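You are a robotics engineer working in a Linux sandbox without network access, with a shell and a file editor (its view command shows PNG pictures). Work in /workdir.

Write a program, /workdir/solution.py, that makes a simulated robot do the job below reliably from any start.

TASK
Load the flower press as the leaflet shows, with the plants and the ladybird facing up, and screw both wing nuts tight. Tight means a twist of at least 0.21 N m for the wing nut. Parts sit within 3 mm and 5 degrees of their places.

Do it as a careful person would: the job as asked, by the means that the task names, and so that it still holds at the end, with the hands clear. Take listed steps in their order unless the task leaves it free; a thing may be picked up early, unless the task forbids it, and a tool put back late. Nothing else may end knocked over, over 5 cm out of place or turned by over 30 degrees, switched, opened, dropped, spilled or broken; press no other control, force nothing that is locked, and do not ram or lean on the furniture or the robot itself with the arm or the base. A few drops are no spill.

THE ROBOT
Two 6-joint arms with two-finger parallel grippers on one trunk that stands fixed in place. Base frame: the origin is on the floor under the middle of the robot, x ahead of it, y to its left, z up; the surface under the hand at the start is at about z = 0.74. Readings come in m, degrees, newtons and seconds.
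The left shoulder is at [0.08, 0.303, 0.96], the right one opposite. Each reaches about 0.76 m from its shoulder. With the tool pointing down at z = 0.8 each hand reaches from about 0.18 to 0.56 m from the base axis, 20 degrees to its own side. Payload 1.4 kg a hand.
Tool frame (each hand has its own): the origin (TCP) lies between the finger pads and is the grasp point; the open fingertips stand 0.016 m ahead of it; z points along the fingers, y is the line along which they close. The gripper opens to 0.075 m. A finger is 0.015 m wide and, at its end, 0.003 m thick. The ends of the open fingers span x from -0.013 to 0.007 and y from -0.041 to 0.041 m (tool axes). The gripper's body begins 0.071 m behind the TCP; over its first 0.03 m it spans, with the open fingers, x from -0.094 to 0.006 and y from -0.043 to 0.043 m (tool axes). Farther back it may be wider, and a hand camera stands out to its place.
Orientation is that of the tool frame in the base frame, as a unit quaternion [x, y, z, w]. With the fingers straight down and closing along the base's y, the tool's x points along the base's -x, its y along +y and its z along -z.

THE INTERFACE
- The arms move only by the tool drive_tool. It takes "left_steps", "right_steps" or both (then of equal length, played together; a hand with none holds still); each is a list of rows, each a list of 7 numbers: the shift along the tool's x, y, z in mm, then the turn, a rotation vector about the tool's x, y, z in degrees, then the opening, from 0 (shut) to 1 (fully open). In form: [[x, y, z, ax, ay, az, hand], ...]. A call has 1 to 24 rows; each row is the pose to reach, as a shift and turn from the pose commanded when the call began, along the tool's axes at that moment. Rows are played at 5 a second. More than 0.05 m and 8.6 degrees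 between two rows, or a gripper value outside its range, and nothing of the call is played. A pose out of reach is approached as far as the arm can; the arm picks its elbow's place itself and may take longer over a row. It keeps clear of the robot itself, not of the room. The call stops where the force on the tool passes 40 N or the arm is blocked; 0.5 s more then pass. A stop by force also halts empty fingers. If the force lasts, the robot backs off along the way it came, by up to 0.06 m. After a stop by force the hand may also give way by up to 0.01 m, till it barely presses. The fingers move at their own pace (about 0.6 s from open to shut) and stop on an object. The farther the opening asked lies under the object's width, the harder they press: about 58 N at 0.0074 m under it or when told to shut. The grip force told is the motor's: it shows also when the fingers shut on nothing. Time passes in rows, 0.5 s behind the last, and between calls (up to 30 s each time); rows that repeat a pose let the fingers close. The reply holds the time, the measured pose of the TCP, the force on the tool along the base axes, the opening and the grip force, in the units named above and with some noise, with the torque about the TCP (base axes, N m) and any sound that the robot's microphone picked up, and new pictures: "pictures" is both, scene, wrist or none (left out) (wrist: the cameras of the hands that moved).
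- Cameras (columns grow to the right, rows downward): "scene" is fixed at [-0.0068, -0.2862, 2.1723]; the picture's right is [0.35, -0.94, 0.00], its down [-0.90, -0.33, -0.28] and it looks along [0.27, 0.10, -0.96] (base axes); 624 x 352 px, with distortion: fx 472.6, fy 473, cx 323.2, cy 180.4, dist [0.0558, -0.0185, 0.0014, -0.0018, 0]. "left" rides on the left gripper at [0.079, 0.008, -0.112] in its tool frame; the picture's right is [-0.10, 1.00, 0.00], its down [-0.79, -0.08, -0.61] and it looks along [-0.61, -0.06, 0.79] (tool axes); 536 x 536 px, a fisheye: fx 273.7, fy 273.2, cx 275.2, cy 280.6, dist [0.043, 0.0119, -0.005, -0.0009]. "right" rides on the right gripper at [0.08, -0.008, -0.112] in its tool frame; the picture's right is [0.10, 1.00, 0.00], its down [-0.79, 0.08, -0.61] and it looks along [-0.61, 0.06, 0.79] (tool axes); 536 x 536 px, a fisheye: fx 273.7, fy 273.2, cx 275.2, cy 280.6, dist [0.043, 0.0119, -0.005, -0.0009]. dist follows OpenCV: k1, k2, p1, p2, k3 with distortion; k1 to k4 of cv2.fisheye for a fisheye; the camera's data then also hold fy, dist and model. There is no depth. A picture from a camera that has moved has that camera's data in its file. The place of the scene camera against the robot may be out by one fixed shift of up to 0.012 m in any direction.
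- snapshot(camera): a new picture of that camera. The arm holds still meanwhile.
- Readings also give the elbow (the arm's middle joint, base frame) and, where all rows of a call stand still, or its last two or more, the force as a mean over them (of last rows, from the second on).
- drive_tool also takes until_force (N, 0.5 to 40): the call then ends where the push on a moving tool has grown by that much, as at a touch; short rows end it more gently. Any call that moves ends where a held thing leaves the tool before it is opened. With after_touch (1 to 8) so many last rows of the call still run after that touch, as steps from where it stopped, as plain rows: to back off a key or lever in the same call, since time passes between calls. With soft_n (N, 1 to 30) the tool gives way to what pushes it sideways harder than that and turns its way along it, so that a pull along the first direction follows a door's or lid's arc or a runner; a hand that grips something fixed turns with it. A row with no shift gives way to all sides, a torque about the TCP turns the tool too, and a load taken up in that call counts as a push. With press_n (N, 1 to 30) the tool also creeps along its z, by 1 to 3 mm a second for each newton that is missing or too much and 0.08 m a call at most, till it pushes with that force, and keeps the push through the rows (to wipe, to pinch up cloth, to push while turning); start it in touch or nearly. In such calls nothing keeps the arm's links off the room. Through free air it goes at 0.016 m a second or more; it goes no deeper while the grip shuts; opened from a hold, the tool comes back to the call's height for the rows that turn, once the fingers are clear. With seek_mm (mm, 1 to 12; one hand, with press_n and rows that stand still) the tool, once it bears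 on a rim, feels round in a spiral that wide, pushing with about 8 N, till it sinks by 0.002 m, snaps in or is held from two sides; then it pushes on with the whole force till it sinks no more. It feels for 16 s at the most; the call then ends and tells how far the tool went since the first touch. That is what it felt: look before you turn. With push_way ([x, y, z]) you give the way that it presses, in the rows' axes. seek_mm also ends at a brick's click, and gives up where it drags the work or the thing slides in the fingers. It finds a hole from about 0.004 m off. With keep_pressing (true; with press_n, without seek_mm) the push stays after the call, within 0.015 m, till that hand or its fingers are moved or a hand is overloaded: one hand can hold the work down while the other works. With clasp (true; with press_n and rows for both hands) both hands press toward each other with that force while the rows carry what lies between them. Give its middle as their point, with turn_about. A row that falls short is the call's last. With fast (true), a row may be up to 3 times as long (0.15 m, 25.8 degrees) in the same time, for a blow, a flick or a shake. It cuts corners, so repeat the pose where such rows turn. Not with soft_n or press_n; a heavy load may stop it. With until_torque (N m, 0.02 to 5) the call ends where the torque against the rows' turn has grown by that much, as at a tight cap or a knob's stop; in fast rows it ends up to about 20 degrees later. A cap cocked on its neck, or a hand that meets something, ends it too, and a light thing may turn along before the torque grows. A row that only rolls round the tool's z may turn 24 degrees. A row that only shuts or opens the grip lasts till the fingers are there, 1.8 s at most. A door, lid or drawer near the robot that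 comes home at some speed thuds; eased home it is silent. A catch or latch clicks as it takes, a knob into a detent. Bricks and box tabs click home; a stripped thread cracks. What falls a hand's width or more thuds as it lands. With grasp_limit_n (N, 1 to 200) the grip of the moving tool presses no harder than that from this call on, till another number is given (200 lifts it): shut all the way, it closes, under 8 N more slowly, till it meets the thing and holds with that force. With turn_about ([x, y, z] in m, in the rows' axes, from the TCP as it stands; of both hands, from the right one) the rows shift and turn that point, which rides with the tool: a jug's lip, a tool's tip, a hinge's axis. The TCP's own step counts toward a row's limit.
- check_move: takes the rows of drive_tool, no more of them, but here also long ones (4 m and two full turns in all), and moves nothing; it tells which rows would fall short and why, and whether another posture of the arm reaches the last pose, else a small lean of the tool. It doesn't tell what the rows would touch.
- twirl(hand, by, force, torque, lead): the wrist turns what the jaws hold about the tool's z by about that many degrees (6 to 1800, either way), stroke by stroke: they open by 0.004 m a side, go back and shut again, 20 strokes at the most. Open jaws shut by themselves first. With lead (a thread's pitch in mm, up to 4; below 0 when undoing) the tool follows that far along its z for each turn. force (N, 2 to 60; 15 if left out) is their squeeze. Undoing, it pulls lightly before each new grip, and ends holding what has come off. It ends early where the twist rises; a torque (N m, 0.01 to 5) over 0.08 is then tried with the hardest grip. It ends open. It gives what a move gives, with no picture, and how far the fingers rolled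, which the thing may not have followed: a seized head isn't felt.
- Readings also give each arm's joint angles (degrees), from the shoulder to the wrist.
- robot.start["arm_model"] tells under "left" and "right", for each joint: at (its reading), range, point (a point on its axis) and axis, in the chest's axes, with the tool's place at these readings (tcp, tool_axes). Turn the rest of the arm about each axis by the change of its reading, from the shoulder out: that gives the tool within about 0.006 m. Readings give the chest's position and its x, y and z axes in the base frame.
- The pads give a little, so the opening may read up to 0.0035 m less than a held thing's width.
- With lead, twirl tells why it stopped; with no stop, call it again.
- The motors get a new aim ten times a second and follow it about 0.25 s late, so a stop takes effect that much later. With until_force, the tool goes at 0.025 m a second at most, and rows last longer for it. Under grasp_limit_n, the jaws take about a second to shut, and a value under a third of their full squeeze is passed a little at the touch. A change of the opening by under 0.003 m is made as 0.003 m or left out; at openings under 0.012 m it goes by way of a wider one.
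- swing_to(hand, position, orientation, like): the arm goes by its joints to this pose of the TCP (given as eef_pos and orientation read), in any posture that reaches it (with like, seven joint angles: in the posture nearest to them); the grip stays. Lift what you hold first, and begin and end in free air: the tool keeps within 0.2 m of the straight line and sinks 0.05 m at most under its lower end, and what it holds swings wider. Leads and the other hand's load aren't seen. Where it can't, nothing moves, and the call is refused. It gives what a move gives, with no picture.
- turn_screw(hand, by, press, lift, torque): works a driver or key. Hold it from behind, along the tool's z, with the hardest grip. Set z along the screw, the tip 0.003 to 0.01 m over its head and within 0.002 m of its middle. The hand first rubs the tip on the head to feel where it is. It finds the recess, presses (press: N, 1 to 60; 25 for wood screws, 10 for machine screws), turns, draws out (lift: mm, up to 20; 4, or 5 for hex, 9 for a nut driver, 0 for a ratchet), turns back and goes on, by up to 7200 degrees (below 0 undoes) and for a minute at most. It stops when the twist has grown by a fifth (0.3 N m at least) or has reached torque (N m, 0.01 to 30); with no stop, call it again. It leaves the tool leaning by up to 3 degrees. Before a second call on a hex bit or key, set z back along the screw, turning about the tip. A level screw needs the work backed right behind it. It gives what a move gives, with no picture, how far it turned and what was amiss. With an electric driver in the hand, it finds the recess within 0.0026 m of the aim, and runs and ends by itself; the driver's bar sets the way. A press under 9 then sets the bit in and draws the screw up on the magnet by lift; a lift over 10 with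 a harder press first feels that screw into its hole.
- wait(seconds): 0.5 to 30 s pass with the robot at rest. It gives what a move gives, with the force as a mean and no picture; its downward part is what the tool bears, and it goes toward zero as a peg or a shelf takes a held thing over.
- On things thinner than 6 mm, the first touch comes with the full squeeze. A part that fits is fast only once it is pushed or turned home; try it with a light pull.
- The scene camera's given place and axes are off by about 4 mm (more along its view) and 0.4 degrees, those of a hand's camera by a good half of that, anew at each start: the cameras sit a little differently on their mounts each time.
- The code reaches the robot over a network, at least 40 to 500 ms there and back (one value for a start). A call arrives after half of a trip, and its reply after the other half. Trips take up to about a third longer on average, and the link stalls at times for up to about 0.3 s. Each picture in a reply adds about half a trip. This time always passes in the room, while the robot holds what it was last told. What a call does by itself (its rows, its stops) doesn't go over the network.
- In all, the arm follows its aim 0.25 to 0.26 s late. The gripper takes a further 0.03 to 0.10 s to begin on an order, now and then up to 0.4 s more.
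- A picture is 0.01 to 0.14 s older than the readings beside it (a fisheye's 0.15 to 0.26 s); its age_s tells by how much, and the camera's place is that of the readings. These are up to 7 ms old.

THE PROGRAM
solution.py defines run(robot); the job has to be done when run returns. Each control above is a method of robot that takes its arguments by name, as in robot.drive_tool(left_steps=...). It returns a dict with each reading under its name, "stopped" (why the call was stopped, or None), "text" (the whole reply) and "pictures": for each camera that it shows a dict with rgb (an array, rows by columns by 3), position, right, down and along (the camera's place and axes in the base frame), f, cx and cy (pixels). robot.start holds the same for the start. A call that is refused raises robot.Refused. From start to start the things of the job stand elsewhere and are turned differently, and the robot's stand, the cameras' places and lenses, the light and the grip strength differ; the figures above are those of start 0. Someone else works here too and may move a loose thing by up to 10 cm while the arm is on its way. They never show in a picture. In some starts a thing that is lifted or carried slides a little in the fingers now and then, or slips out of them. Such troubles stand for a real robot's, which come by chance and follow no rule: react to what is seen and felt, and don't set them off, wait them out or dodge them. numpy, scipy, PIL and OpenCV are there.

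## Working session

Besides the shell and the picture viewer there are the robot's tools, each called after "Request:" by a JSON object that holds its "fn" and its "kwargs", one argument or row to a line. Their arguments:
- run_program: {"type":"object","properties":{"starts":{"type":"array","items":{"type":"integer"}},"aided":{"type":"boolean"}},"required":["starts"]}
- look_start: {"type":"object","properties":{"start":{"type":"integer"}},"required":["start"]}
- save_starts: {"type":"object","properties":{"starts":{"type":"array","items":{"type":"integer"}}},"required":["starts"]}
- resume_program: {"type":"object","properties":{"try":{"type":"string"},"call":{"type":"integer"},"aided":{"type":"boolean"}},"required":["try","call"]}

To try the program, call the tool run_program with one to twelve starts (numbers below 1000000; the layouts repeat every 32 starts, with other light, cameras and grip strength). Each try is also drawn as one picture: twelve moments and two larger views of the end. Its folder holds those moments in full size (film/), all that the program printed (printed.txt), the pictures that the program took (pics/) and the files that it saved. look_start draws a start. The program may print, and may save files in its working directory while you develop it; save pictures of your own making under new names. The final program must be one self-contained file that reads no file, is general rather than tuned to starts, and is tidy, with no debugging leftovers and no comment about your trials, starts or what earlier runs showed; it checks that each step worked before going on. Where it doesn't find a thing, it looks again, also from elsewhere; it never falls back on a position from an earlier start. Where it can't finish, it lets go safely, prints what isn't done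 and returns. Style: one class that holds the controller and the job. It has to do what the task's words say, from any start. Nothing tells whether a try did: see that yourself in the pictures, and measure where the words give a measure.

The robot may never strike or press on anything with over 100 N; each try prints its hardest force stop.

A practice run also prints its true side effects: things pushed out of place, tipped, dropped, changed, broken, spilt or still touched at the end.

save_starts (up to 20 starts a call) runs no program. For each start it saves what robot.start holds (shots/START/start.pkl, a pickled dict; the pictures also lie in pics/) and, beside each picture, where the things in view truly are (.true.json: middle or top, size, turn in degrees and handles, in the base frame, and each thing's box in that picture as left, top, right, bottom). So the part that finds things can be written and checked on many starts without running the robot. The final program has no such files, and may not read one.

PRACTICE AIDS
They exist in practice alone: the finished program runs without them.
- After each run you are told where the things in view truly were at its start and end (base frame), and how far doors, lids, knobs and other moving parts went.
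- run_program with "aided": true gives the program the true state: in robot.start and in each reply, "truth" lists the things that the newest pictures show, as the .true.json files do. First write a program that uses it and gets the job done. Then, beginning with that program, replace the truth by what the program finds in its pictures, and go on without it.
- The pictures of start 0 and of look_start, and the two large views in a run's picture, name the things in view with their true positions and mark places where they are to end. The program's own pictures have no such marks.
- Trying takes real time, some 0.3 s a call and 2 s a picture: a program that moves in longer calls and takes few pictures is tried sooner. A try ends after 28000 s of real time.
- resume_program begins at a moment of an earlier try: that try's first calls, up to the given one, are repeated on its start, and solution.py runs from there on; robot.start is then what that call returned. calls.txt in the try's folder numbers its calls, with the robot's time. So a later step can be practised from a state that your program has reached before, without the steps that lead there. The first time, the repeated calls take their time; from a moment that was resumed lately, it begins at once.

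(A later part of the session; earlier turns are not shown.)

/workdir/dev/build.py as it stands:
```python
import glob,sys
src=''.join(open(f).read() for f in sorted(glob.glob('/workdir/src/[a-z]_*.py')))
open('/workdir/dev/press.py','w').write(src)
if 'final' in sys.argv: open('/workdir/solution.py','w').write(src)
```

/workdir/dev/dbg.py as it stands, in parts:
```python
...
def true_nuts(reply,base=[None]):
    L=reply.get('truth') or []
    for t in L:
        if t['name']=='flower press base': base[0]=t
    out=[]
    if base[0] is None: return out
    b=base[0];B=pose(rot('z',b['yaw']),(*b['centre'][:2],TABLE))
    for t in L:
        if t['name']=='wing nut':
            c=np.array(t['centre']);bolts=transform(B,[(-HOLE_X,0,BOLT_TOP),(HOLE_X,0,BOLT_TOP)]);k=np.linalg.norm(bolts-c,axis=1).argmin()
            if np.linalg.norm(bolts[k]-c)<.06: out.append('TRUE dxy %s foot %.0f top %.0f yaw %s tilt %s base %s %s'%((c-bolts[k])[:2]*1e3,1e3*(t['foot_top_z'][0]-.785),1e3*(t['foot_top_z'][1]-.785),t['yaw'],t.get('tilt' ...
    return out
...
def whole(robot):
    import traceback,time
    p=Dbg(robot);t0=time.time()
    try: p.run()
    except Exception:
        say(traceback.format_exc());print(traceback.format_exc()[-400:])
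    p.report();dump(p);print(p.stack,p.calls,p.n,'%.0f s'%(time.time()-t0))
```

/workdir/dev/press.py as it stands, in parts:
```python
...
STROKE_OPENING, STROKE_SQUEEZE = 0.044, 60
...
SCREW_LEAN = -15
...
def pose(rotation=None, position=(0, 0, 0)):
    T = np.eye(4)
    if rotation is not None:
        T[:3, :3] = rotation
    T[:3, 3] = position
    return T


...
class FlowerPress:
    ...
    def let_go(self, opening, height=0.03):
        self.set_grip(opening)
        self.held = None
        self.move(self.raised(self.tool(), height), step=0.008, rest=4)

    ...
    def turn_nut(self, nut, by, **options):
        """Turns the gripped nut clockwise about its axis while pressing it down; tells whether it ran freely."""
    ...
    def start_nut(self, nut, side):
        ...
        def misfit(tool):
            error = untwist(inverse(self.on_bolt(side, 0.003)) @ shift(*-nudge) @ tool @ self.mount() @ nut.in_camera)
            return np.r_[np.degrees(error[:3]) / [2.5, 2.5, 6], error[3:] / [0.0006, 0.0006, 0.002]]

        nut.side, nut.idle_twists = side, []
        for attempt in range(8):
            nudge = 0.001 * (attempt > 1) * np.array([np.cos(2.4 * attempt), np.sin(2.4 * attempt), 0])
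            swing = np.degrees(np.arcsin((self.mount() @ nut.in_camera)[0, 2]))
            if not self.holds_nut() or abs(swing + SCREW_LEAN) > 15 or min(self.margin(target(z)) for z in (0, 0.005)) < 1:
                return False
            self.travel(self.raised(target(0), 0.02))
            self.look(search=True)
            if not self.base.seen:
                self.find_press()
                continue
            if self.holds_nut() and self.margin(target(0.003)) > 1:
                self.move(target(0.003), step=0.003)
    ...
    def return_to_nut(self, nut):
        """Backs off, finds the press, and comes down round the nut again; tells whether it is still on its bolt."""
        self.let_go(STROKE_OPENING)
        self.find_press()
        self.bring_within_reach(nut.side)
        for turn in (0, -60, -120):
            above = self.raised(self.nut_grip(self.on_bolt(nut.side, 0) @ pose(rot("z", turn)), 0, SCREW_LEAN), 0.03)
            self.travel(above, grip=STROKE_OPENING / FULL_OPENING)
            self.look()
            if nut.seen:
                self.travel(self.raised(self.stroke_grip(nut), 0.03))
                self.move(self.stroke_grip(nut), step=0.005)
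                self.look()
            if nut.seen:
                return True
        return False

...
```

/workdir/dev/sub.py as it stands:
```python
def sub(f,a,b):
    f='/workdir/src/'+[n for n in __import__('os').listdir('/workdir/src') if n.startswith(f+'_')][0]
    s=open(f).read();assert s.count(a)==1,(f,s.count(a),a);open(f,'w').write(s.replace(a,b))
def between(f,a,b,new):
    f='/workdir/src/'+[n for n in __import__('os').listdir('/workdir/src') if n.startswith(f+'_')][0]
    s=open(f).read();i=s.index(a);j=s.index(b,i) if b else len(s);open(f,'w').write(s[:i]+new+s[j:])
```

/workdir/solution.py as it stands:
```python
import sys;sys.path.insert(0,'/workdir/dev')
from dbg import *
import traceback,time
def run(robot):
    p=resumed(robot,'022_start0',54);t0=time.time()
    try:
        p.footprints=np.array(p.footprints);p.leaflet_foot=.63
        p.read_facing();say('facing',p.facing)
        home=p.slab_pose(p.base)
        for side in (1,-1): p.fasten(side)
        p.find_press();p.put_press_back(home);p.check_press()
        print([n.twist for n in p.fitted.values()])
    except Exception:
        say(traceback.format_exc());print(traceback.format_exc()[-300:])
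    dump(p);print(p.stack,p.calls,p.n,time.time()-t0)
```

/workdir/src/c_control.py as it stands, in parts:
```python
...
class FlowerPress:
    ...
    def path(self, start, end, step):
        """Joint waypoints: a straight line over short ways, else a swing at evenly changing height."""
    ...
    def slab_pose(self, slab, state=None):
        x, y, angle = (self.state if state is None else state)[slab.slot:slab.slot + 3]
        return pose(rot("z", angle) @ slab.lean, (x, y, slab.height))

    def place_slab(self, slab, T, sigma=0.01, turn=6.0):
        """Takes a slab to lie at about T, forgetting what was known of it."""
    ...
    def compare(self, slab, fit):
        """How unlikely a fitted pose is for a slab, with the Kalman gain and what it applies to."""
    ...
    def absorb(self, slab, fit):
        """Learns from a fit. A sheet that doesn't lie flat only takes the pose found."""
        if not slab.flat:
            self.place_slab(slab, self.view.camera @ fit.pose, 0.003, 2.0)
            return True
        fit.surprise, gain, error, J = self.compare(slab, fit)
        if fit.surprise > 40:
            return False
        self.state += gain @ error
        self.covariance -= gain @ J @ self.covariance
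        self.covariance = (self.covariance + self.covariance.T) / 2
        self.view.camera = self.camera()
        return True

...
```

Request:
{"fn": "resume_program", "kwargs": {
  "try": "022_start0",
  "call": 221,
  "aided": true
}}

```text
start 0: the program ran to its end; ended at 821 s after 117 calls; force stops 0; side effects: none; picture: runs/029_start0/film.png
truly, at the start (base frame, m): flower press base middle [0.423, -0.284, 0.762], turned 166.0 degrees; daisy blotter middle [0.424, -0.038, 0.753], turned -100.0 degrees; corrugated card middle [0.411, -0.466, 0.754], turned -79.0 degrees; fern blotter middle [0.5, -0.449, 0.753], turned -79.0 degrees; corrugated card middle [0.335, -0.022, 0.754], turned -100.0 degrees; ladybird board middle [0.512, -0.054, 0.756], turned -100.0 degrees; wing nut middle [0.588, -0.135, 0.747], turned -91.0 degrees; wing nut middle [0.302, -0.557, 0.747], turned -14.0 degrees; stubby screwdriver middle [0.283, 0.271, 0.792], turned 86.0 degrees; cross screw middle [0.283, 0.33, 0.752], turned 110.0 degrees; cross screw middle [0.283, 0.37, 0.752], turned 90.0 degrees; fittings stand middle [0.283, 0.379, 0.758], turned -90.0 degrees; name plate middle [0.283, 0.475, 0.762], turned -90.0 degrees; dinosaur stand middle [0.414, 0.42, 0.748], turned -90.0 degrees; orange rib middle [0.428, 0.185, 0.793], turned 0.0 degrees; tail spike piece middle [0.382, 0.185, 0.768], turned 0.0 degrees
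truly, at the end (base frame, m): flower press base middle [0.424, -0.283, 0.762], turned 166.0 degrees; ladybird board middle [0.424, -0.283, 0.772], turned 166.0 degrees; wing nut middle [0.392, -0.161, 0.749], turned 0.0 degrees; wing nut middle [0.311, -0.608, 0.746], turned 5.0 degrees; drying rest middle [0.423, -0.038, 0.746], turned -100.0 degrees; stubby screwdriver middle [0.283, 0.271, 0.792], turned 86.0 degrees; cross screw middle [0.283, 0.33, 0.752], turned 110.0 degrees; cross screw middle [0.283, 0.37, 0.752], turned 90.0 degrees; fittings stand middle [0.283, 0.379, 0.758], turned -90.0 degrees; name plate middle [0.283, 0.475, 0.762], turned -90.0 degrees; dinosaur stand middle [0.414, 0.42, 0.748], turned -90.0 degrees; orange rib middle [0.428, 0.185, 0.793], turned 0.0 degrees; tail spike piece middle [0.382, 0.185, 0.768], turned 0.0 degrees; short leg frame middle [0.474, 0.185, 0.786], turned 0.0 degrees; dinosaur backbone middle [0.543, 0.406, 0.792], turned -90.0 degrees; slotted stand middle [0.428, 0.185, 0.747], turned -90.0 degrees
                                                                                                                             ~^^^^^^^^
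  File "/workdir/dev/press.py", line 1923, in fasten
    raise RuntimeError("a wing nut doesn't go onto its bolt")
RuntimeError: a wing nut doesn't go onto its bolt

['daisy', 'card', 'fern', 'card', 'ladybird'] 338 78 173.84455180168152
```

```bash
cd /workdir && cut -c1-200 runs/029_start0/log.txt | head -30
```

```text
PIC 53 c 221 t541 base:T(0.99,7) nut:T(0.94,75) B 432 -284 -15
> read_facing 221
  call 222 t 547.2 tool (456.4 -278.9 820.8 | h2.73 rx-0.15 ry-0.36) w 0.0475 F [1.3, -0.1, -1.2] 0.02  
  call 223 t 548.4 tool (456.4 -278.9 820.8 | h2.73 rx-0.15 ry-0.36) w 0.0475 F [0.4, 0.5, -2.0] -0.01  
PIC 54 c 223 t548 base:T(1.00,9) nut:T(0.90,79) B 432 -284 -15
  call 224 t 551.9 tool (448.9 -267.4 820.4 | h42.17 rx-0.04 ry-0.27) w 0.0475 F [3.4, -0.3, -1.4] -0.02  
  call 225 t 553.1 tool (448.9 -267.4 820.4 | h42.17 rx-0.04 ry-0.27) w 0.0475 F [3.6, 0.5, -1.5] -0.02  
PIC 55 c 225 t553 base:T(1.00,3) nut:T(0.95,76) B 432 -284 -15
< read_facing 225 None
facing -1
> fasten 225 1
  call 226 t 556.9 tool (456.3 -277.4 822.5 | h2.84 rx-0.10 ry-0.24) w 0.0475 F [-5.7, 0.2, 1.6] 0.01  
  call 227 t 558.2 tool (456.3 -277.4 822.5 | h2.78 rx-0.09 ry-0.24) w 0.0475 F [-4.7, -0.1, 0.5] 0.05  
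PIC 56 c 227 t558 base:T(0.98,4) nut:T(0.93,81) B 432 -284 -15
> pick_nut 227 nut 0 -15
  call 228 t 563.2 tool (338.4 -173.3 781.3 | h83.33 rx0.39 ry-14.40) w 0.0475 F [-0.2, -0.4, 2.4] -0.03  
  call 229 t 564.5 tool (338.4 -173.3 781.3 | h83.33 rx0.39 ry-14.40) w 0.0475 F [0.9, -1.0, 0.9] -0.06  
PIC 57 c 229 t564 base:T(0.99,2) nut:T(0.99,83) B 432 -284 -14
  call 230 t 567.4 tool (340.7 -171.0 766.6 | h83.81 rx-0.05 ry-14.94) w 0.0475 F [0.8, -0.3, 0.8] -0.06  
  call 231 t 569.4 tool (340.5 -170.9 761.7 | h83.85 rx0.09 ry-14.88) w 0.0475 F [-0.2, -0.2, 1.6] 0.03  
  call 232 t 572.0 tool (340.5 -171.3 761.1 | h84.09 rx0.09 ry-14.83) w 0.0319 F [-1.1, 0.3, 4.3] -0.08  
  call 233 t 574.2 tool (341.5 -171.1 782.5 | h84.13 rx-0.39 ry-15.07) w 0.0319 F [0.8, -0.3, -3.1] 0.0  
  call 234 t 575.5 tool (341.5 -171.1 782.5 | h84.13 rx-0.39 ry-15.07) w 0.0319 F [0.3, -0.1, -2.9] 0.02  
PIC 58 c 234 t576 base:T(1.00,1) nut:T(0.97,80) B 432 -284 -14
< pick_nut 234 True
> start_nut 234 nut 1
< start_nut 234 False
> put_away 234
  call 235 t 578.9 tool (398.5 -167.3 778.2 | h90.71 rx-0.30 ry-16.41) w 0.0319 F [-0.1, 1.0, 1.3] -0.01  
  call 236 t 581.0 tool (401.0 -166.3 765.3 | h90.63 rx-0.50 ry-16.50) w 0.0319 F [0.4, 0.5, 1.9] 0.02  
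```

```bash
cd /workdir && python - <<'E'
import sys;sys.path.insert(0,'/workdir/dev')
from sub import *
sub('g','abs(swing + SCREW_LEAN)','abs(swing - SCREW_LEAN)')
E
python dev/build.py; sed -i 's/t0=time.time()$/t0=time.time();p.verbose=False/' solution.py; grep -n verbose solution.py
```

```text
5:    p=resumed(robot,'022_start0',54);t0=time.time();p.verbose=False
```

Request:
{"fn": "resume_program", "kwargs": {
  "try": "022_start0",
  "call": 221,
  "aided": true
}}

```text
start 0: the program ran to its end; ended at 1319 s after 302 calls; force stops 0; side effects: none; picture: runs/030_start0/film.png
truly, at the start (base frame, m): flower press base middle [0.423, -0.284, 0.762], turned 166.0 degrees; daisy blotter middle [0.424, -0.038, 0.753], turned -100.0 degrees; corrugated card middle [0.411, -0.466, 0.754], turned -79.0 degrees; fern blotter middle [0.5, -0.449, 0.753], turned -79.0 degrees; corrugated card middle [0.335, -0.022, 0.754], turned -100.0 degrees; ladybird board middle [0.512, -0.054, 0.756], turned -100.0 degrees; wing nut middle [0.588, -0.135, 0.747], turned -91.0 degrees; wing nut middle [0.302, -0.557, 0.747], turned -14.0 degrees; stubby screwdriver middle [0.283, 0.271, 0.792], turned 86.0 degrees; cross screw middle [0.283, 0.33, 0.752], turned 110.0 degrees; cross screw middle [0.283, 0.37, 0.752], turned 90.0 degrees; fittings stand middle [0.283, 0.379, 0.758], turned -90.0 degrees; name plate middle [0.283, 0.475, 0.762], turned -90.0 degrees; dinosaur stand middle [0.414, 0.42, 0.748], turned -90.0 degrees; orange rib middle [0.428, 0.185, 0.793], turned 0.0 degrees; tail spike piece middle [0.382, 0.185, 0.768], turned 0.0 degrees
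truly, at the end (base frame, m): flower press base middle [0.433, -0.286, 0.762], turned 169.0 degrees; daisy blotter middle [0.433, -0.286, 0.755], turned 169.0 degrees; corrugated card middle [0.434, -0.286, 0.759], turned 169.0 degrees; fern blotter middle [0.434, -0.285, 0.762], turned 169.0 degrees; corrugated card middle [0.433, -0.286, 0.766], turned 170.0 degrees; ladybird board middle [0.433, -0.285, 0.772], turned 169.0 degrees; wing nut middle [0.5, -0.299, 0.786], turned -22.0 degrees; wing nut middle [0.366, -0.274, 0.786], turned -4.0 degrees; stubby screwdriver middle [0.283, 0.271, 0.792], turned 86.0 degrees; cross screw middle [0.283, 0.33, 0.752], turned 110.0 degrees; cross screw middle [0.283, 0.37, 0.752], turned 90.0 degrees; fittings stand middle [0.283, 0.379, 0.758], turned -90.0 degrees; drying rest middle [0.455, -0.458, 0.746], turned -79.0 degrees; name plate middle [0.283, 0.475, 0.762], turned -90.0 degrees; dinosaur stand middle [0.414, 0.42, 0.748], turned -90.0 degrees; drying rest middle [0.423, -0.038, 0.746], turned -100.0 degrees
[np.float64(0.34356242766535056), np.float64(0.2903984001388677)]
['daisy', 'card', 'fern', 'card', 'ladybird'] 523 113 889.6642479896545
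```

```bash
cd /workdir && sed 's/ tilt 0 base/ b/; s/TRUE dxy/TR/' runs/030_start0/log.txt | grep -v "^< turn_nut.*True" | cut -c1-175 | sed -n 12,175p
```

```text
< pick_nut 234 True
> start_nut 234 nut 1
PIC 59 c 236 t581 base:T(0.98,2) nut:T(0.95,86) B 432 -284 -15 n-b -0.9 1.9 21.2 tilt 7 TR [-0.98 -1.55] foot 23 top 41 yaw 4.0 tilt 1 base [0.424, -0.283] 166.0
PIC 60 c 241 t590 base:T(0.98,1) nut:T(0.98,89) B 432 -284 -15 n-b 0.3 -1.0 6.1 tilt 6 TR [-0.98 -0.55] foot 5 top 25 yaw 2.0 tilt 6 base [0.424, -0.283] 166.0
   twist 0.07 Fz 17 h 95.8
< height_over_press 249 0.043621476759505284
< height_over_press 251 0.04357411399485478
< has_caught 252 True
< start_nut 252 True
> run_down 252 nut
PIC 63 c 254 t620 base:T(0.99,1) nut:T(0.97,83) B 432 -284 -14 n-b 1.1 -2.3 -1.5 tilt 1 miss -0.7 3.0 0.8 TR [ 0.02  0.45] foot -3 top 15 yaw -175.0 b [0.425, -0.284] 166.0
   twist 0.09 Fz 18 h 96.6
PIC 64 c 261 t641 base:T(0.99,1) nut:T(0.95,84) B 433 -284 -14 n-b 1.3 -2.3 -2.1 tilt 1 miss 1.9 1.1 1.9 TR [ 0.02  0.45] foot -3 top 15 yaw 5.0 b [0.426, -0.284] 166.0
   twist 0.07 Fz 17 h 97.1
PIC 65 c 269 t663 base:T(0.98,1) nut:T(0.97,83) B 434 -284 -14 n-b 1.0 -2.4 -2.8 tilt 1 miss -0.9 -2.8 1.0 TR [ 0.02  0.45] foot -4 top 14 yaw -173.0 b [0.427, -0.284] 166.0
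   twist 0.12 Fz 18 h 97.0
PIC 66 c 278 t686 base:T(0.99,1) nut:T(0.94,84) B 434 -284 -14 n-b 1.1 -2.6 -2.9 tilt 1 miss 0.6 -1.1 -0.1 TR [ 0.02  0.45] foot -4 top 14 yaw 8.0 b [0.427, -0.284] 166.0
   twist 0.09 Fz 18 h 95.7
PIC 67 c 285 t705 base:T(0.99,1) nut:T(0.98,84) B 435 -284 -14 n-b 1.3 -2.6 -3.2 tilt 1 miss -0.1 1.8 -0.3 TR [ 0.02 -0.55] foot -5 top 13 yaw -175.0 b [0.428, -0.284] 166.0
   twist 0.08 Fz 19 h 98.2
PIC 68 c 291 t724 base:T(0.99,1) nut:T(0.97,83) B 435 -284 -15 n-b 1.1 -2.5 -3.9 tilt 1 miss 0.2 0.7 0.2 TR [-0.68  0.60] foot -5 top 13 yaw 7.0 b [0.428, -0.284] 165.0
   twist 0.09 Fz 19 h 96.4
PIC 69 c 297 t743 base:F(0.61,-1) nut:T(0.94,82) B 435 -284 -15 n-b 1.0 -3.6 -4.6 tilt 1 miss -0.2 1.2 -0.6 TR [ 0.32  0.60] foot -6 top 12 yaw -174.0 b [0.428, -0.284] 165.0
   twist 0.09 Fz 19 h 97.9
PIC 70 c 303 t761 base:T(0.99,1) nut:T(0.97,81) B 435 -284 -15 n-b 1.0 -2.4 -5.2 tilt 2 miss 0.3 -0.5 0.9 TR [ 0.32 -0.40] foot -6 top 12 yaw 7.0 b [0.428, -0.284] 165.0
   twist 0.09 Fz 17 h 97.5
PIC 71 c 309 t779 base:T(0.98,1) nut:T(0.94,81) B 436 -284 -15 n-b 0.9 -2.5 -5.7 tilt 1 miss -1.2 0.1 -0.5 TR [-0.68 -0.40] foot -7 top 11 yaw -173.0 b [0.429, -0.284] 165.0
   twist 0.06 Fz 19 h 96.3
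PIC 72 c 315 t798 base:T(0.99,1) nut:T(0.94,79) B 435 -284 -16 n-b 1.4 -2.0 -6.4 tilt 2 miss 2.2 0.1 0.5 TR [ 0.63  0.74] foot -7 top 11 yaw 5.0 b [0.428, -0.284] 164.0
   twist 0.07 Fz 18 h 95.6
PIC 73 c 322 t817 base:T(0.99,1) nut:T(0.95,80) B 435 -284 -16 n-b 1.4 -2.6 -6.5 tilt 1 miss -1.0 -0.3 -0.8 TR [ 0.63 -0.26] foot -8 top 10 yaw -176.0 b [0.428, -0.284] 164.0
   twist 0.19 Fz 18 h 99.1
PIC 74 c 328 t837 base:T(0.99,1) nut:T(0.93,79) B 435 -284 -17 n-b 1.1 -2.8 -6.8 tilt 2 miss 1.1 0.2 0.6 TR [-0.03  0.88] foot -8 top 10 yaw 6.0 b [0.428, -0.284] 163.0
  call 331 t 841.8 tool (501.6 -312.5 798.0 | h94.93 rx-0.02 ry-14.49) w 0.0316 F [-3.9, 1.6, -1.2] -0.07 stopped in row 3 (right hand): the torque grew by the amount asked; t
< turn_nut 332 False
PIC 75 c 334 t847 base:T(0.99,5) nut:T(0.88,81) B 434 -287 -12 n-b 1.0 -3.6 -6.5 tilt 2 miss 1.0 0.3 -0.7 TR [ 0.49  0.14] foot -8 top 10 yaw 5.0 b [0.426, -0.289] 168.0
> tighten 335 nut
   twist 0.19 Fz 28 h -84.8
   twist 0.24 Fz 28 h -87.8
   twist 0.23 Fz 28 h -90.5
   twist 0.25 Fz 30 h -93.5
   twist 0.28 Fz 29 h -96.6
   twist 0.35 Fz 29 h -99.2
   twist 0.28 Fz 27 h -102.4
   twist 0.38 Fz 30 h -105.1
   twist 0.35 Fz 30 h -108.0
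   twist 0.36 Fz 26 h -111.1
   twist 0.43 Fz 31 h -114.0
   twist 0.43 Fz 27 h -116.9
< tighten 349 0.34356242766535056
< run_down 351 True
< fasten 351 None
> fasten 351 -1
> resume_command 351
< resume_command 352 None
PIC 76 c 354 t881 base:F(0.97,73) B 434 -287 -12 TR [ 0.02 -0.55] foot -8 top 10 yaw -25.0 b [0.432, -0.286] 166.0
PIC 77 c 356 t885 base:F(0.98,61) B 434 -287 -12 TR [ 0.02 -0.55] foot -8 top 10 yaw -25.0 b [0.432, -0.286] 166.0
PIC 78 c 358 t891 base:F(0.98,62) nut:T(0.95,73) B 434 -287 -12 TR [ 0.02 -0.55] foot -8 top 10 yaw -25.0 b [0.432, -0.286] 166.0
PIC 79 c 361 t900 base:F(0.98,62) nut:T(1.00,76) B 434 -287 -12 TR [ 0.02 -0.55] foot -8 top 10 yaw -25.0 b [0.432, -0.286] 166.0
PIC 80 c 363 t906 base:T(0.96,36) nut:T(0.97,55) B 435 -287 -13 TR [ 0.02 -0.55] foot -8 top 10 yaw -25.0 b [0.432, -0.286] 166.0
PIC 81 c 365 t910 base:T(0.96,14) nut:T(0.99,59) B 436 -288 -13 TR [ 0.02 -0.55] foot -8 top 10 yaw -25.0 b [0.432, -0.286] 166.0
PIC 82 c 367 t916 base:T(0.99,4) nut:T(0.96,79) nut:T(0.99,75) B 436 -288 -13 TR [ 0.02 -0.55] foot -8 top 10 yaw -25.0 b [0.432, -0.286] 166.0
PIC 83 c 369 t921 base:T(0.97,15) nut:T(0.97,62) B 436 -288 -14 TR [ 0.02 -0.55] foot -8 top 10 yaw -25.0 b [0.432, -0.286] 166.0
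PIC 84 c 371 t926 base:N B 436 -288 -14 TR [ 0.02 -0.55] foot -8 top 10 yaw -25.0 b [0.432, -0.286] 166.0
PIC 85 c 373 t930 base:T(0.97,13) nut:T(0.66,53) nut:T(0.95,63) B 437 -288 -14 TR [ 0.02 -0.55] foot -8 top 10 yaw -25.0 b [0.432, -0.286] 166.0
PIC 86 c 376 t940 base:T(0.98,12) nut:T(0.99,62) B 438 -288 -14 TR [ 0.02 -0.55] foot -8 top 10 yaw -25.0 b [0.432, -0.286] 166.0
PIC 87 c 378 t947 base:N nut:T(0.91,87) B 438 -288 -14 TR [ 0.02 -0.55] foot -8 top 10 yaw -25.0 b [0.432, -0.286] 166.0
> pick_nut 378 nut 180 20
PIC 88 c 380 t952 base:N nut:T(0.93,86) B 438 -288 -14 TR [ 0.02 -0.55] foot -8 top 10 yaw -25.0 b [0.432, -0.286] 166.0
PIC 89 c 391 t973 base:N nut:T(0.97,81) B 438 -288 -14 TR [ 0.02 -0.55] foot -8 top 10 yaw -25.0 b [0.432, -0.286] 166.0
< pick_nut 391 True
> put_nut_down 391 
PIC 90 c 394 t981 base:T(0.85,15) nut:T(0.93,79) nut:T(1.00,63) B 438 -288 -14 TR [ 0.02 -0.55] foot -8 top 10 yaw -25.0 b [0.432, -0.286] 166.0
  call 398 t 989.4 tool (457.2 -174.2 757.0 | h-65.87 rx0.06 ry-49.92) w 0.0119 F [-0.1, 0.0, 0.7] 0.04 stopped in row 4 (right hand): the held thing left the tool; the comma 
< put_nut_down 400 None
PIC 91 c 401 t995 base:F(0.68,-1) nut:T(0.93,85) nut:T(0.94,66) B 438 -288 -14 TR [ 0.02 -0.55] foot -8 top 10 yaw -25.0 b [0.432, -0.286] 166.0
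> pick_nut 401 nut 180 -15
> resume_command 402
< resume_command 403 None
PIC 92 c 405 t1005 base:T(0.97,10) nut:T(0.98,86) nut:T(0.98,77) B 438 -288 -14 TR [ 0.02 -0.55] foot -8 top 10 yaw -25.0 b [0.432, -0.286] 166.0
PIC 93 c 413 t1021 base:T(0.97,4) nut:T(1.00,89) nut:T(0.98,78) B 439 -288 -14 TR [ 0.02 -0.55] foot -8 top 10 yaw -25.0 b [0.432, -0.286] 166.0
< pick_nut 413 True
> start_nut 413 nut -1
PIC 94 c 416 t1030 base:T(0.98,5) nut:T(1.00,78) nut:T(0.99,79) B 439 -288 -14 n-b -0.0 0.3 20.2 tilt 0 TR [ 0.02 -0.55] foot -8 top 10 yaw -25.0 b [0.432, -0.286] 166.0 TRUE 
PIC 95 c 418 t1035 base:T(0.98,3) nut:T(0.98,82) nut:T(0.98,83) B 439 -287 -14 n-b 0.2 -0.5 2.8 tilt 1 TR [ 0.02 -0.55] foot -8 top 10 yaw -25.0 b [0.432, -0.286] 166.0 TRUE d
   twist 0.09 Fz 17 h 101.9
< height_over_press 423 0.04392479814269318
< height_over_press 425 0.0444659991729526
< has_caught 426 True
< start_nut 426 True
> run_down 426 nut
PIC 98 c 428 t1061 base:T(0.97,2) nut:T(0.96,84) nut:T(1.00,78) B 437 -287 -14 n-b -0.0 -2.5 -1.1 tilt 1 miss 1.0 -1.4 -2.3 TR [ 0.02  0.45] foot -8 top 10 yaw -25.0 b [0.429,
   twist 0.10 Fz 18 h 102.0
PIC 99 c 436 t1083 base:T(0.97,2) nut:T(0.97,85) nut:T(1.00,76) B 436 -288 -14 n-b 0.2 -2.9 -1.7 tilt 1 miss -0.9 1.3 -0.2 TR [-0.26 -0.70] foot -8 top 10 yaw -25.0 b [0.429, 
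   twist 0.05 Fz 18 h 102.5
PIC 100 c 442 t1102 base:T(0.98,1) nut:T(0.95,83) nut:T(0.98,78) B 436 -289 -14 n-b 0.2 -2.8 -2.1 tilt 1 miss -0.8 -1.2 -0.2 TR [ 0.02  0.45] foot -8 top 10 yaw -25.0 b [0.429
   twist 0.09 Fz 18 h 102.2
PIC 101 c 448 t1120 base:T(0.99,1) nut:T(0.95,84) nut:T(0.99,79) B 436 -289 -14 n-b 0.2 -2.9 -2.5 tilt 1 miss -0.6 0.3 0.5 TR [-0.26 -0.70] foot -8 top 10 yaw -25.0 b [0.428, 
   twist 0.06 Fz 18 h 102.9
PIC 102 c 454 t1139 base:T(0.98,0) nut:T(0.95,84) nut:T(0.96,78) B 435 -289 -14 n-b 0.2 -2.8 -3.1 tilt 1 miss -1.0 -1.0 -0.1 TR [-0.26 -0.70] foot -8 top 10 yaw -24.0 b [0.428
   twist 0.10 Fz 18 h 102.3
PIC 103 c 460 t1158 base:T(0.98,0) nut:T(0.98,84) nut:T(0.99,78) B 435 -289 -14 n-b 0.3 -2.5 -3.8 tilt 1 miss 0.4 -0.5 0.2 TR [-0.26 -0.70] foot -8 top 10 yaw -24.0 b [0.428, 
   twist 0.07 Fz 18 h 102.0
PIC 104 c 466 t1176 base:T(0.98,0) nut:T(0.99,71) nut:T(0.99,77) B 436 -289 -14 n-b 0.3 -2.7 -4.1 tilt 1 miss -0.6 -0.7 -0.6 TR [-0.26  0.30] foot -8 top 10 yaw -24.0 b [0.428
   twist 0.04 Fz 19 h 101.1
PIC 105 c 472 t1195 base:T(0.99,0) nut:T(0.99,84) nut:T(1.00,76) B 436 -289 -14 n-b 0.3 -2.8 -4.6 tilt 1 miss -0.0 0.5 -0.2 TR [ 0.02  0.45] foot -8 top 10 yaw -25.0 b [0.428,
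   twist 0.09 Fz 19 h 102.5
PIC 106 c 478 t1213 base:T(0.98,0) nut:T(0.95,84) nut:T(0.99,74) B 436 -289 -14 n-b 0.2 -2.6 -5.2 tilt 1 miss -0.4 -0.5 1.0 TR [-0.26 -0.70] foot -8 top 10 yaw -24.0 b [0.428,
   twist 0.11 Fz 18 h 102.4
PIC 107 c 484 t1231 base:T(0.97,0) nut:T(0.96,85) nut:T(0.99,74) B 435 -290 -14 n-b 0.3 -2.8 -5.5 tilt 1 miss 0.5 -0.4 -0.7 TR [ 0.02  0.45] foot -8 top 10 yaw -25.0 b [0.428,
   twist 0.09 Fz 18 h 102.5
PIC 108 c 490 t1250 base:T(0.98,0) nut:T(0.93,85) nut:T(0.97,72) B 436 -289 -14 n-b 0.3 -2.5 -6.3 tilt 1 miss -0.3 -0.3 0.9 TR [-0.26 -0.70] foot -8 top 10 yaw -24.0 b [0.429,
   twist 0.18 Fz 18 h 103.3
PIC 109 c 496 t1269 base:T(0.99,0) nut:T(0.96,85) nut:T(0.96,75) B 436 -290 -14 n-b 0.1 -2.3 -6.9 tilt 1 miss 1.1 0.1 -0.2 TR [-0.26 -0.70] foot -8 top 10 yaw -24.0 b [0.428, 
  call 499 t 1274.1 tool (370.0 -282.9 796.7 | h99.73 rx-0.16 ry-14.39) w 0.0316 F [-3.7, 0.8, 0.2] -0.12 stopped in row 3 (right hand): the torque grew by the amount asked; t
< turn_nut 500 False
PIC 110 c 502 t1279 base:T(0.98,12) nut:T(0.71,78) nut:T(0.94,75) B 440 -286 -10 n-b 1.0 -1.5 -7.4 tilt 1 miss -2.7 -1.0 0.3 TR [ 0.03 -0.19] foot -8 top 10 yaw -21.0 b [0.434
> tighten 506 nut
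   twist 0.25 Fz 27 h -80.4
   twist 0.32 Fz 28 h -83.2
   twist 0.35 Fz 29 h -85.8
   twist 0.36 Fz 30 h -88.9
   twist 0.40 Fz 29 h -91.7
   twist 0.38 Fz 28 h -94.9
< tighten 514 0.2903984001388677
< run_down 516 True
< fasten 516 None
> resume_command 516
< resume_command 517 None
PIC 111 c 519 t1310 base:T(0.97,3) nut:F(0.60,57) nut:T(0.86,72) B 441 -287 -11 TR [ 0.25 -0.02] foot -8 top 10 yaw -22.0 b [0.433, -0.286] 169.0 TRUE dxy [-0.25 -0.98] foot -
> check_press 519
PIC 112 c 521 t1313 base:T(0.97,0) nut:T(0.86,70) B 441 -287 -11 TR [ 0.25 -0.02] foot -8 top 10 yaw -22.0 b [0.433, -0.286] 169.0 TRUE dxy [-0.25 -0.98] foot -8 top 10 yaw -4
PIC 113 c 523 t1319 base:T(0.98,3) nut:T(0.92,63) nut:T(0.95,68) B 441 -287 -11 TR [ 0.25 -0.02] foot -8 top 10 yaw -22.0 b [0.433, -0.286] 169.0 TRUE dxy [-0.25 -0.98] foot -
< check_press 523 None
```

View /workdir/runs/030_start0/film.png

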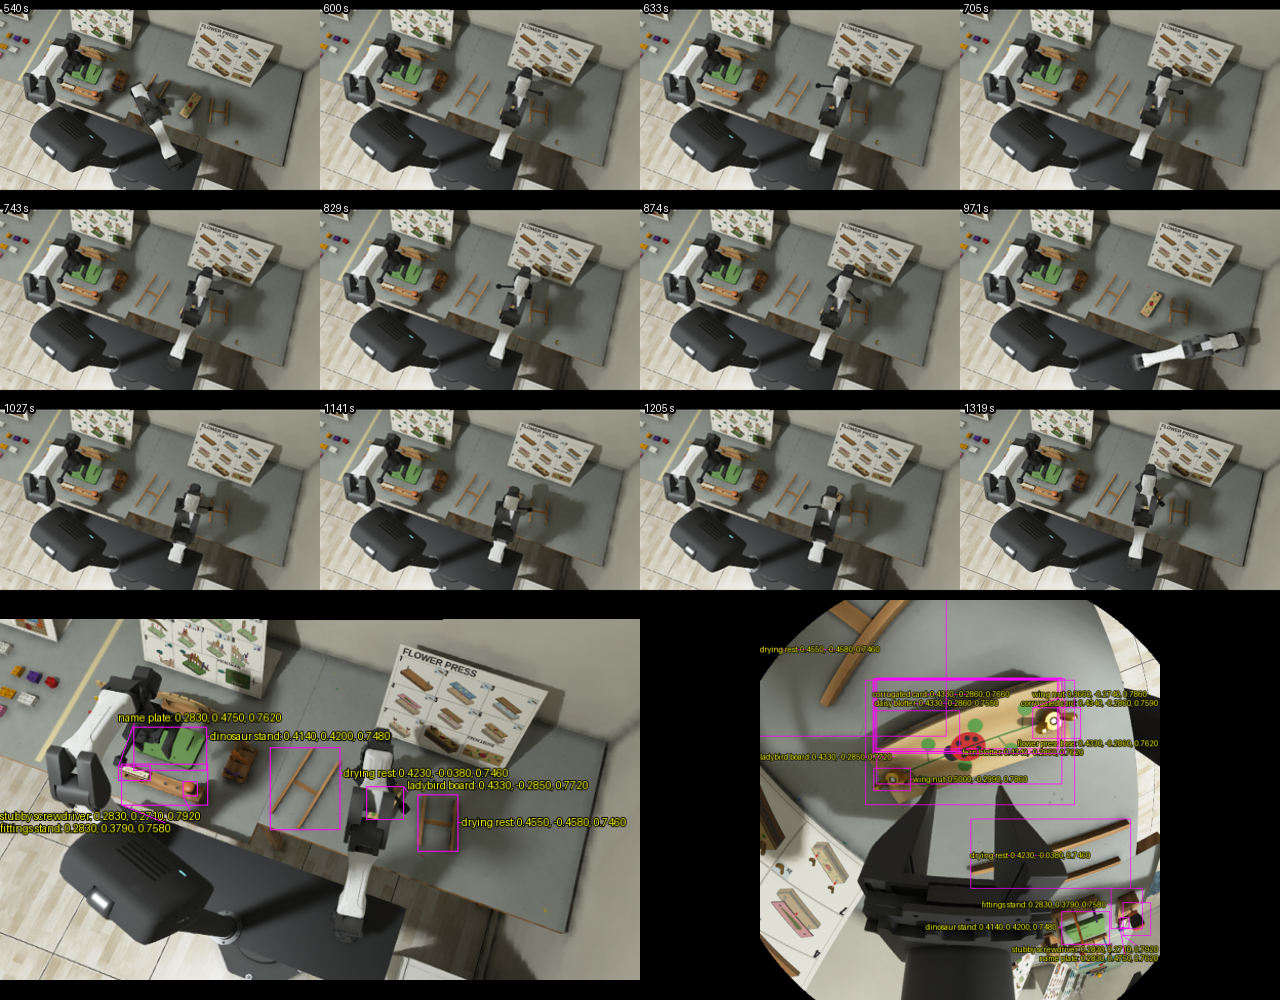

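```bash
cd /workdir && cat > /tmp/e3.py <<'E'
import sys;sys.path.insert(0,'/workdir/dev')
from sub import *
sub('c','''        """Learns from a fit. A sheet that doesn't lie flat only takes the pose found."""
        if not slab.flat:
            self.place_slab(slab, self.view.camera @ fit.pose, 0.003, 2.0)
            return True
        fit.surprise, gain, error, J = self.compare(slab, fit)
        if fit.surprise > 40:
            return False
''','''        """Learns from a fit; an unlikely one may mean that the slab was moved. A sheet aslant only takes the pose."""
        if not slab.flat:
            self.place_slab(slab, self.view.camera @ fit.pose, 0.003, 2.0)
            return True
        fit.surprise, gain, error, J = self.compare(slab, fit)
        if fit.surprise > 20 and fit.score > 0.85:
            self.place_slab(slab, self.slab_pose(slab), 0.006, 4.0)
            fit.surprise, gain, error, J = self.compare(slab, fit)
        if fit.surprise > 40:
            return False
''')
sub('g','''                self.let_go(STROKE_OPENING)
                return True
            seated''','''                self.let_go(STROKE_OPENING)
                self.place_slab(self.base, self.slab_pose(self.base), 0.005, 5.0)
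                return True
            seated''')
E
python /tmp/e3.py && python dev/build.py && cat > solution.py <<'E'
import sys;sys.path.insert(0,'/workdir/dev')
from dbg import *
def run(robot): whole(robot)
E
cat > dev/lg.sh <<'E'
#!/bin/bash
# lg.sh RUN [from] [to]: condensed log
grep -v "^< turn_nut.*True\|resume_command\|^   twist\|^< fasten\|^< load_sheet\|^< height_over" /workdir/runs/$1/log.txt | awk '/^> run_down/{r=1} /^< run_down/{r=0} !(r&&/^PIC/&&!/:F/)' | sed 's/^PIC //' | cut -c1-${W:-150} | sed -n "${2:-1},${3:-400}p"
E
chmod +x dev/lg.sh
```

```text
(no output)
```

Request:
{"fn": "run_program", "kwargs": {
  "starts": [39,40,41,50]
}}

```text
start 39: the program ran to its end; ended at 762 s after 360 calls; force stops 0; side effects: none; picture: runs/031_start39/film.png
truly, at the start (base frame, m): flower press base middle [0.549, -0.205, 0.762], turned -154.0 degrees; daisy blotter middle [0.459, -0.044, 0.753], turned -90.0 degrees; corrugated card middle [0.509, -0.402, 0.754], turned -101.0 degrees; fern blotter middle [0.598, -0.42, 0.753], turned -101.0 degrees; corrugated card middle [0.369, -0.044, 0.754], turned -90.0 degrees; ladybird board middle [0.549, -0.044, 0.756], turned -90.0 degrees; wing nut middle [0.368, -0.286, 0.747], turned -150.0 degrees; wing nut middle [0.429, -0.387, 0.747], turned -75.0 degrees; stubby screwdriver middle [0.333, 0.271, 0.792], turned 86.0 degrees; cross screw middle [0.333, 0.37, 0.752], turned 90.0 degrees; cross screw middle [0.333, 0.33, 0.752], turned 110.0 degrees; fittings stand middle [0.333, 0.379, 0.758], turned -90.0 degrees; name plate middle [0.333, 0.475, 0.762], turned -90.0 degrees; dinosaur stand middle [0.464, 0.42, 0.748], turned -90.0 degrees; tail spike piece middle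 [0.432, 0.185, 0.768], turned 0.0 degrees; orange rib middle [0.478, 0.185, 0.793], turned 0.0 degrees
truly, at the end (base frame, m): flower press base middle [0.547, -0.206, 0.762], turned -154.0 degrees; daisy blotter middle [0.547, -0.205, 0.755], turned -154.0 degrees; corrugated card middle [0.547, -0.207, 0.759], turned 26.0 degrees; fern blotter middle [0.546, -0.205, 0.762], turned -154.0 degrees; corrugated card middle [0.548, -0.205, 0.766], turned -154.0 degrees; ladybird board middle [0.547, -0.206, 0.772], turned -154.0 degrees; wing nut middle [0.378, -0.321, 0.746], turned -149.0 degrees; wing nut middle [0.429, -0.387, 0.747], turned -75.0 degrees; stubby screwdriver middle [0.333, 0.271, 0.792], turned 86.0 degrees; cross screw middle [0.333, 0.37, 0.752], turned 90.0 degrees; cross screw middle [0.333, 0.33, 0.752], turned 110.0 degrees; fittings stand middle [0.333, 0.379, 0.758], turned -90.0 degrees; name plate middle [0.333, 0.475, 0.762], turned -90.0 degrees; dinosaur stand middle [0.464, 0.42, 0.748], turned -90.0 degrees; tail spike piece middle [0.432, 0.185, 0.768], turned 0.0 degrees; orange rib middle [0.478, 0.185, 0.793], turned 0.0 degrees
Not done: a wing nut couldn't be stood up. 5 of 5 sheets are loaded and 0 of 2 wing nuts are tight.
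['daisy', 'card', 'fern', 'card', 'ladybird'] 360 57 579 s

start 40: the program ran to its end; ended at 176 s after 73 calls; force stops 0; side effects: none; picture: runs/031_start40/film.png
truly, at the start (base frame, m): flower press base middle [0.473, -0.173, 0.762], turned -7.0 degrees; daisy blotter middle [0.52, -0.035, 0.753], turned -96.0 degrees; corrugated card middle [0.533, -0.509, 0.754], turned -101.0 degrees; fern blotter middle [0.621, -0.527, 0.753], turned -101.0 degrees; corrugated card middle [0.43, -0.025, 0.754], turned -96.0 degrees; ladybird board middle [0.609, -0.045, 0.756], turned -96.0 degrees; wing nut middle [0.498, -0.37, 0.747], turned 27.0 degrees; wing nut middle [0.482, -0.266, 0.747], turned -149.0 degrees; stubby screwdriver middle [0.333, 0.271, 0.792], turned 86.0 degrees; cross screw middle [0.333, 0.37, 0.752], turned 90.0 degrees; cross screw middle [0.333, 0.33, 0.752], turned 110.0 degrees; fittings stand middle [0.333, 0.379, 0.758], turned -90.0 degrees; name plate middle [0.333, 0.475, 0.762], turned -90.0 degrees; dinosaur stand middle [0.464, 0.42, 0.748], turned -90.0 degrees; tail spike piece middle [0.432, 0.185, 0.768], turned 0.0 degrees; orange rib middle [0.478, 0.185, 0.793], turned 0.0 degrees
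truly, at the end (base frame, m): flower press base middle [0.473, -0.173, 0.762], turned -7.0 degrees; daisy blotter middle [0.474, -0.172, 0.755], turned 173.0 degrees; corrugated card middle [0.499, -0.258, 0.751], turned -25.0 degrees; fern blotter middle [0.621, -0.527, 0.753], turned -101.0 degrees; corrugated card middle [0.48, -0.114, 0.742], turned 174.0 degrees; ladybird board middle [0.609, -0.045, 0.756], turned -96.0 degrees; wing nut middle [0.498, -0.37, 0.747], turned 27.0 degrees; wing nut middle [0.483, -0.264, 0.746], turned -149.0 degrees; stubby screwdriver middle [0.333, 0.271, 0.792], turned 86.0 degrees; cross screw middle [0.333, 0.37, 0.752], turned 90.0 degrees; cross screw middle [0.333, 0.33, 0.752], turned 110.0 degrees; fittings stand middle [0.333, 0.379, 0.758], turned -90.0 degrees; name plate middle [0.333, 0.475, 0.762], turned -90.0 degrees; dinosaur stand middle [0.464, 0.42, 0.748], turned -90.0 degrees; tail spike piece middle [0.432, 0.185, 0.768], turned 0.0 degrees; orange rib middle [0.478, 0.185, 0.793], turned 0.0 degrees
Not done: the corrugated card can't be got at. 1 of 5 sheets are loaded and 0 of 2 wing nuts are tight.
['daisy'] 73 16 128 s

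start 41: the program ran to its end; ended at 54 s after 20 calls; force stops 0; side effects: none; picture: runs/031_start41/film.png
truly, at the start (base frame, m): flower press base middle [0.441, -0.334, 0.762], turned -180.0 degrees; daisy blotter middle [0.562, -0.066, 0.753], turned -76.0 degrees; corrugated card middle [0.499, -0.475, 0.754], turned -76.0 degrees; fern blotter middle [0.586, -0.452, 0.753], turned -76.0 degrees; corrugated card middle [0.474, -0.087, 0.754], turned -76.0 degrees; ladybird board middle [0.649, -0.045, 0.756], turned -76.0 degrees; wing nut middle [0.364, -0.124, 0.747], turned -43.0 degrees; wing nut middle [0.465, -0.597, 0.747], turned 99.0 degrees; stubby screwdriver middle [0.333, 0.271, 0.792], turned 86.0 degrees; cross screw middle [0.333, 0.33, 0.752], turned 110.0 degrees; cross screw middle [0.333, 0.37, 0.752], turned 90.0 degrees; fittings stand middle [0.333, 0.379, 0.758], turned -90.0 degrees; name plate middle [0.333, 0.475, 0.762], turned -90.0 degrees; dinosaur stand middle [0.464, 0.42, 0.748], turned -90.0 degrees; tail spike piece middle [0.432, 0.185, 0.768], turned 0.0 degrees; orange rib middle [0.478, 0.185, 0.793], turned 0.0 degrees
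truly, at the end (base frame, m): flower press base middle [0.441, -0.334, 0.762], turned -180.0 degrees; daisy blotter middle [0.534, -0.077, 0.753], turned -77.0 degrees; corrugated card middle [0.499, -0.475, 0.754], turned -76.0 degrees; fern blotter middle [0.586, -0.452, 0.753], turned -76.0 degrees; corrugated card middle [0.474, -0.087, 0.754], turned -76.0 degrees; ladybird board middle [0.649, -0.045, 0.756], turned -76.0 degrees; wing nut middle [0.364, -0.124, 0.747], turned -43.0 degrees; wing nut middle [0.465, -0.597, 0.747], turned 99.0 degrees; stubby screwdriver middle [0.333, 0.271, 0.792], turned 86.0 degrees; cross screw middle [0.333, 0.33, 0.752], turned 110.0 degrees; cross screw middle [0.333, 0.37, 0.752], turned 90.0 degrees; fittings stand middle [0.333, 0.379, 0.758], turned -90.0 degrees; name plate middle [0.333, 0.475, 0.762], turned -90.0 degrees; dinosaur stand middle [0.464, 0.42, 0.748], turned -90.0 degrees; tail spike piece middle [0.432, 0.185, 0.768], turned 0.0 degrees; orange rib middle [0.478, 0.185, 0.793], turned 0.0 degrees
Not done: the daisy blotter can't be got at. 0 of 5 sheets are loaded and 0 of 2 wing nuts are tight.
[] 20 6 41 s

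start 50: the program ran to its end; ended at 360 s after 176 calls; force stops 0; side effects: none; picture: runs/031_start50/film.png
truly, at the start (base frame, m): flower press base middle [0.57, -0.292, 0.762], turned 178.0 degrees; daisy blotter middle [0.536, -0.127, 0.753], turned -111.0 degrees; corrugated card middle [0.488, -0.553, 0.754], turned -111.0 degrees; fern blotter middle [0.572, -0.585, 0.753], turned -111.0 degrees; corrugated card middle [0.452, -0.095, 0.754], turned -111.0 degrees; ladybird board middle [0.62, -0.159, 0.756], turned -111.0 degrees; wing nut middle [0.371, -0.282, 0.747], turned 10.0 degrees; wing nut middle [0.367, -0.408, 0.747], turned -96.0 degrees; stubby screwdriver middle [0.333, 0.221, 0.792], turned 86.0 degrees; cross screw middle [0.333, 0.32, 0.752], turned 90.0 degrees; name plate middle [0.333, 0.425, 0.762], turned -90.0 degrees; cross screw middle [0.333, 0.28, 0.752], turned 110.0 degrees; fittings stand middle [0.333, 0.329, 0.758], turned -90.0 degrees; dinosaur stand middle [0.464, 0.37, 0.748], turned -90.0 degrees; dinosaur head middle [0.331, 0.571, 0.751], turned -78.0 degrees; tail spike piece middle [0.432, 0.135, 0.768], turned 0.0 degrees
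truly, at the end (base frame, m): flower press base middle [0.569, -0.292, 0.762], turned 178.0 degrees; daisy blotter middle [0.569, -0.292, 0.755], turned 178.0 degrees; corrugated card middle [0.57, -0.293, 0.759], turned -2.0 degrees; fern blotter middle [0.568, -0.293, 0.762], turned 178.0 degrees; corrugated card middle [0.568, -0.291, 0.766], turned 178.0 degrees; ladybird board middle [0.592, -0.234, 0.752], turned 174.0 degrees; wing nut middle [0.371, -0.282, 0.747], turned 10.0 degrees; wing nut middle [0.367, -0.408, 0.747], turned -96.0 degrees; stubby screwdriver middle [0.333, 0.221, 0.792], turned 86.0 degrees; cross screw middle [0.333, 0.32, 0.752], turned 90.0 degrees; name plate middle [0.333, 0.425, 0.762], turned -90.0 degrees; cross screw middle [0.333, 0.28, 0.752], turned 110.0 degrees; fittings stand middle [0.333, 0.329, 0.758], turned -90.0 degrees; dinosaur stand middle [0.464, 0.37, 0.748], turned -90.0 degrees; dinosaur head middle [0.331, 0.571, 0.751], turned -78.0 degrees; tail spike piece middle [0.432, 0.135, 0.768], turned 0.0 degrees
Not done: the ladybird board can't be got at. 4 of 5 sheets are loaded and 0 of 2 wing nuts are tight.
['daisy', 'card', 'fern', 'card'] 176 32 326 s
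```

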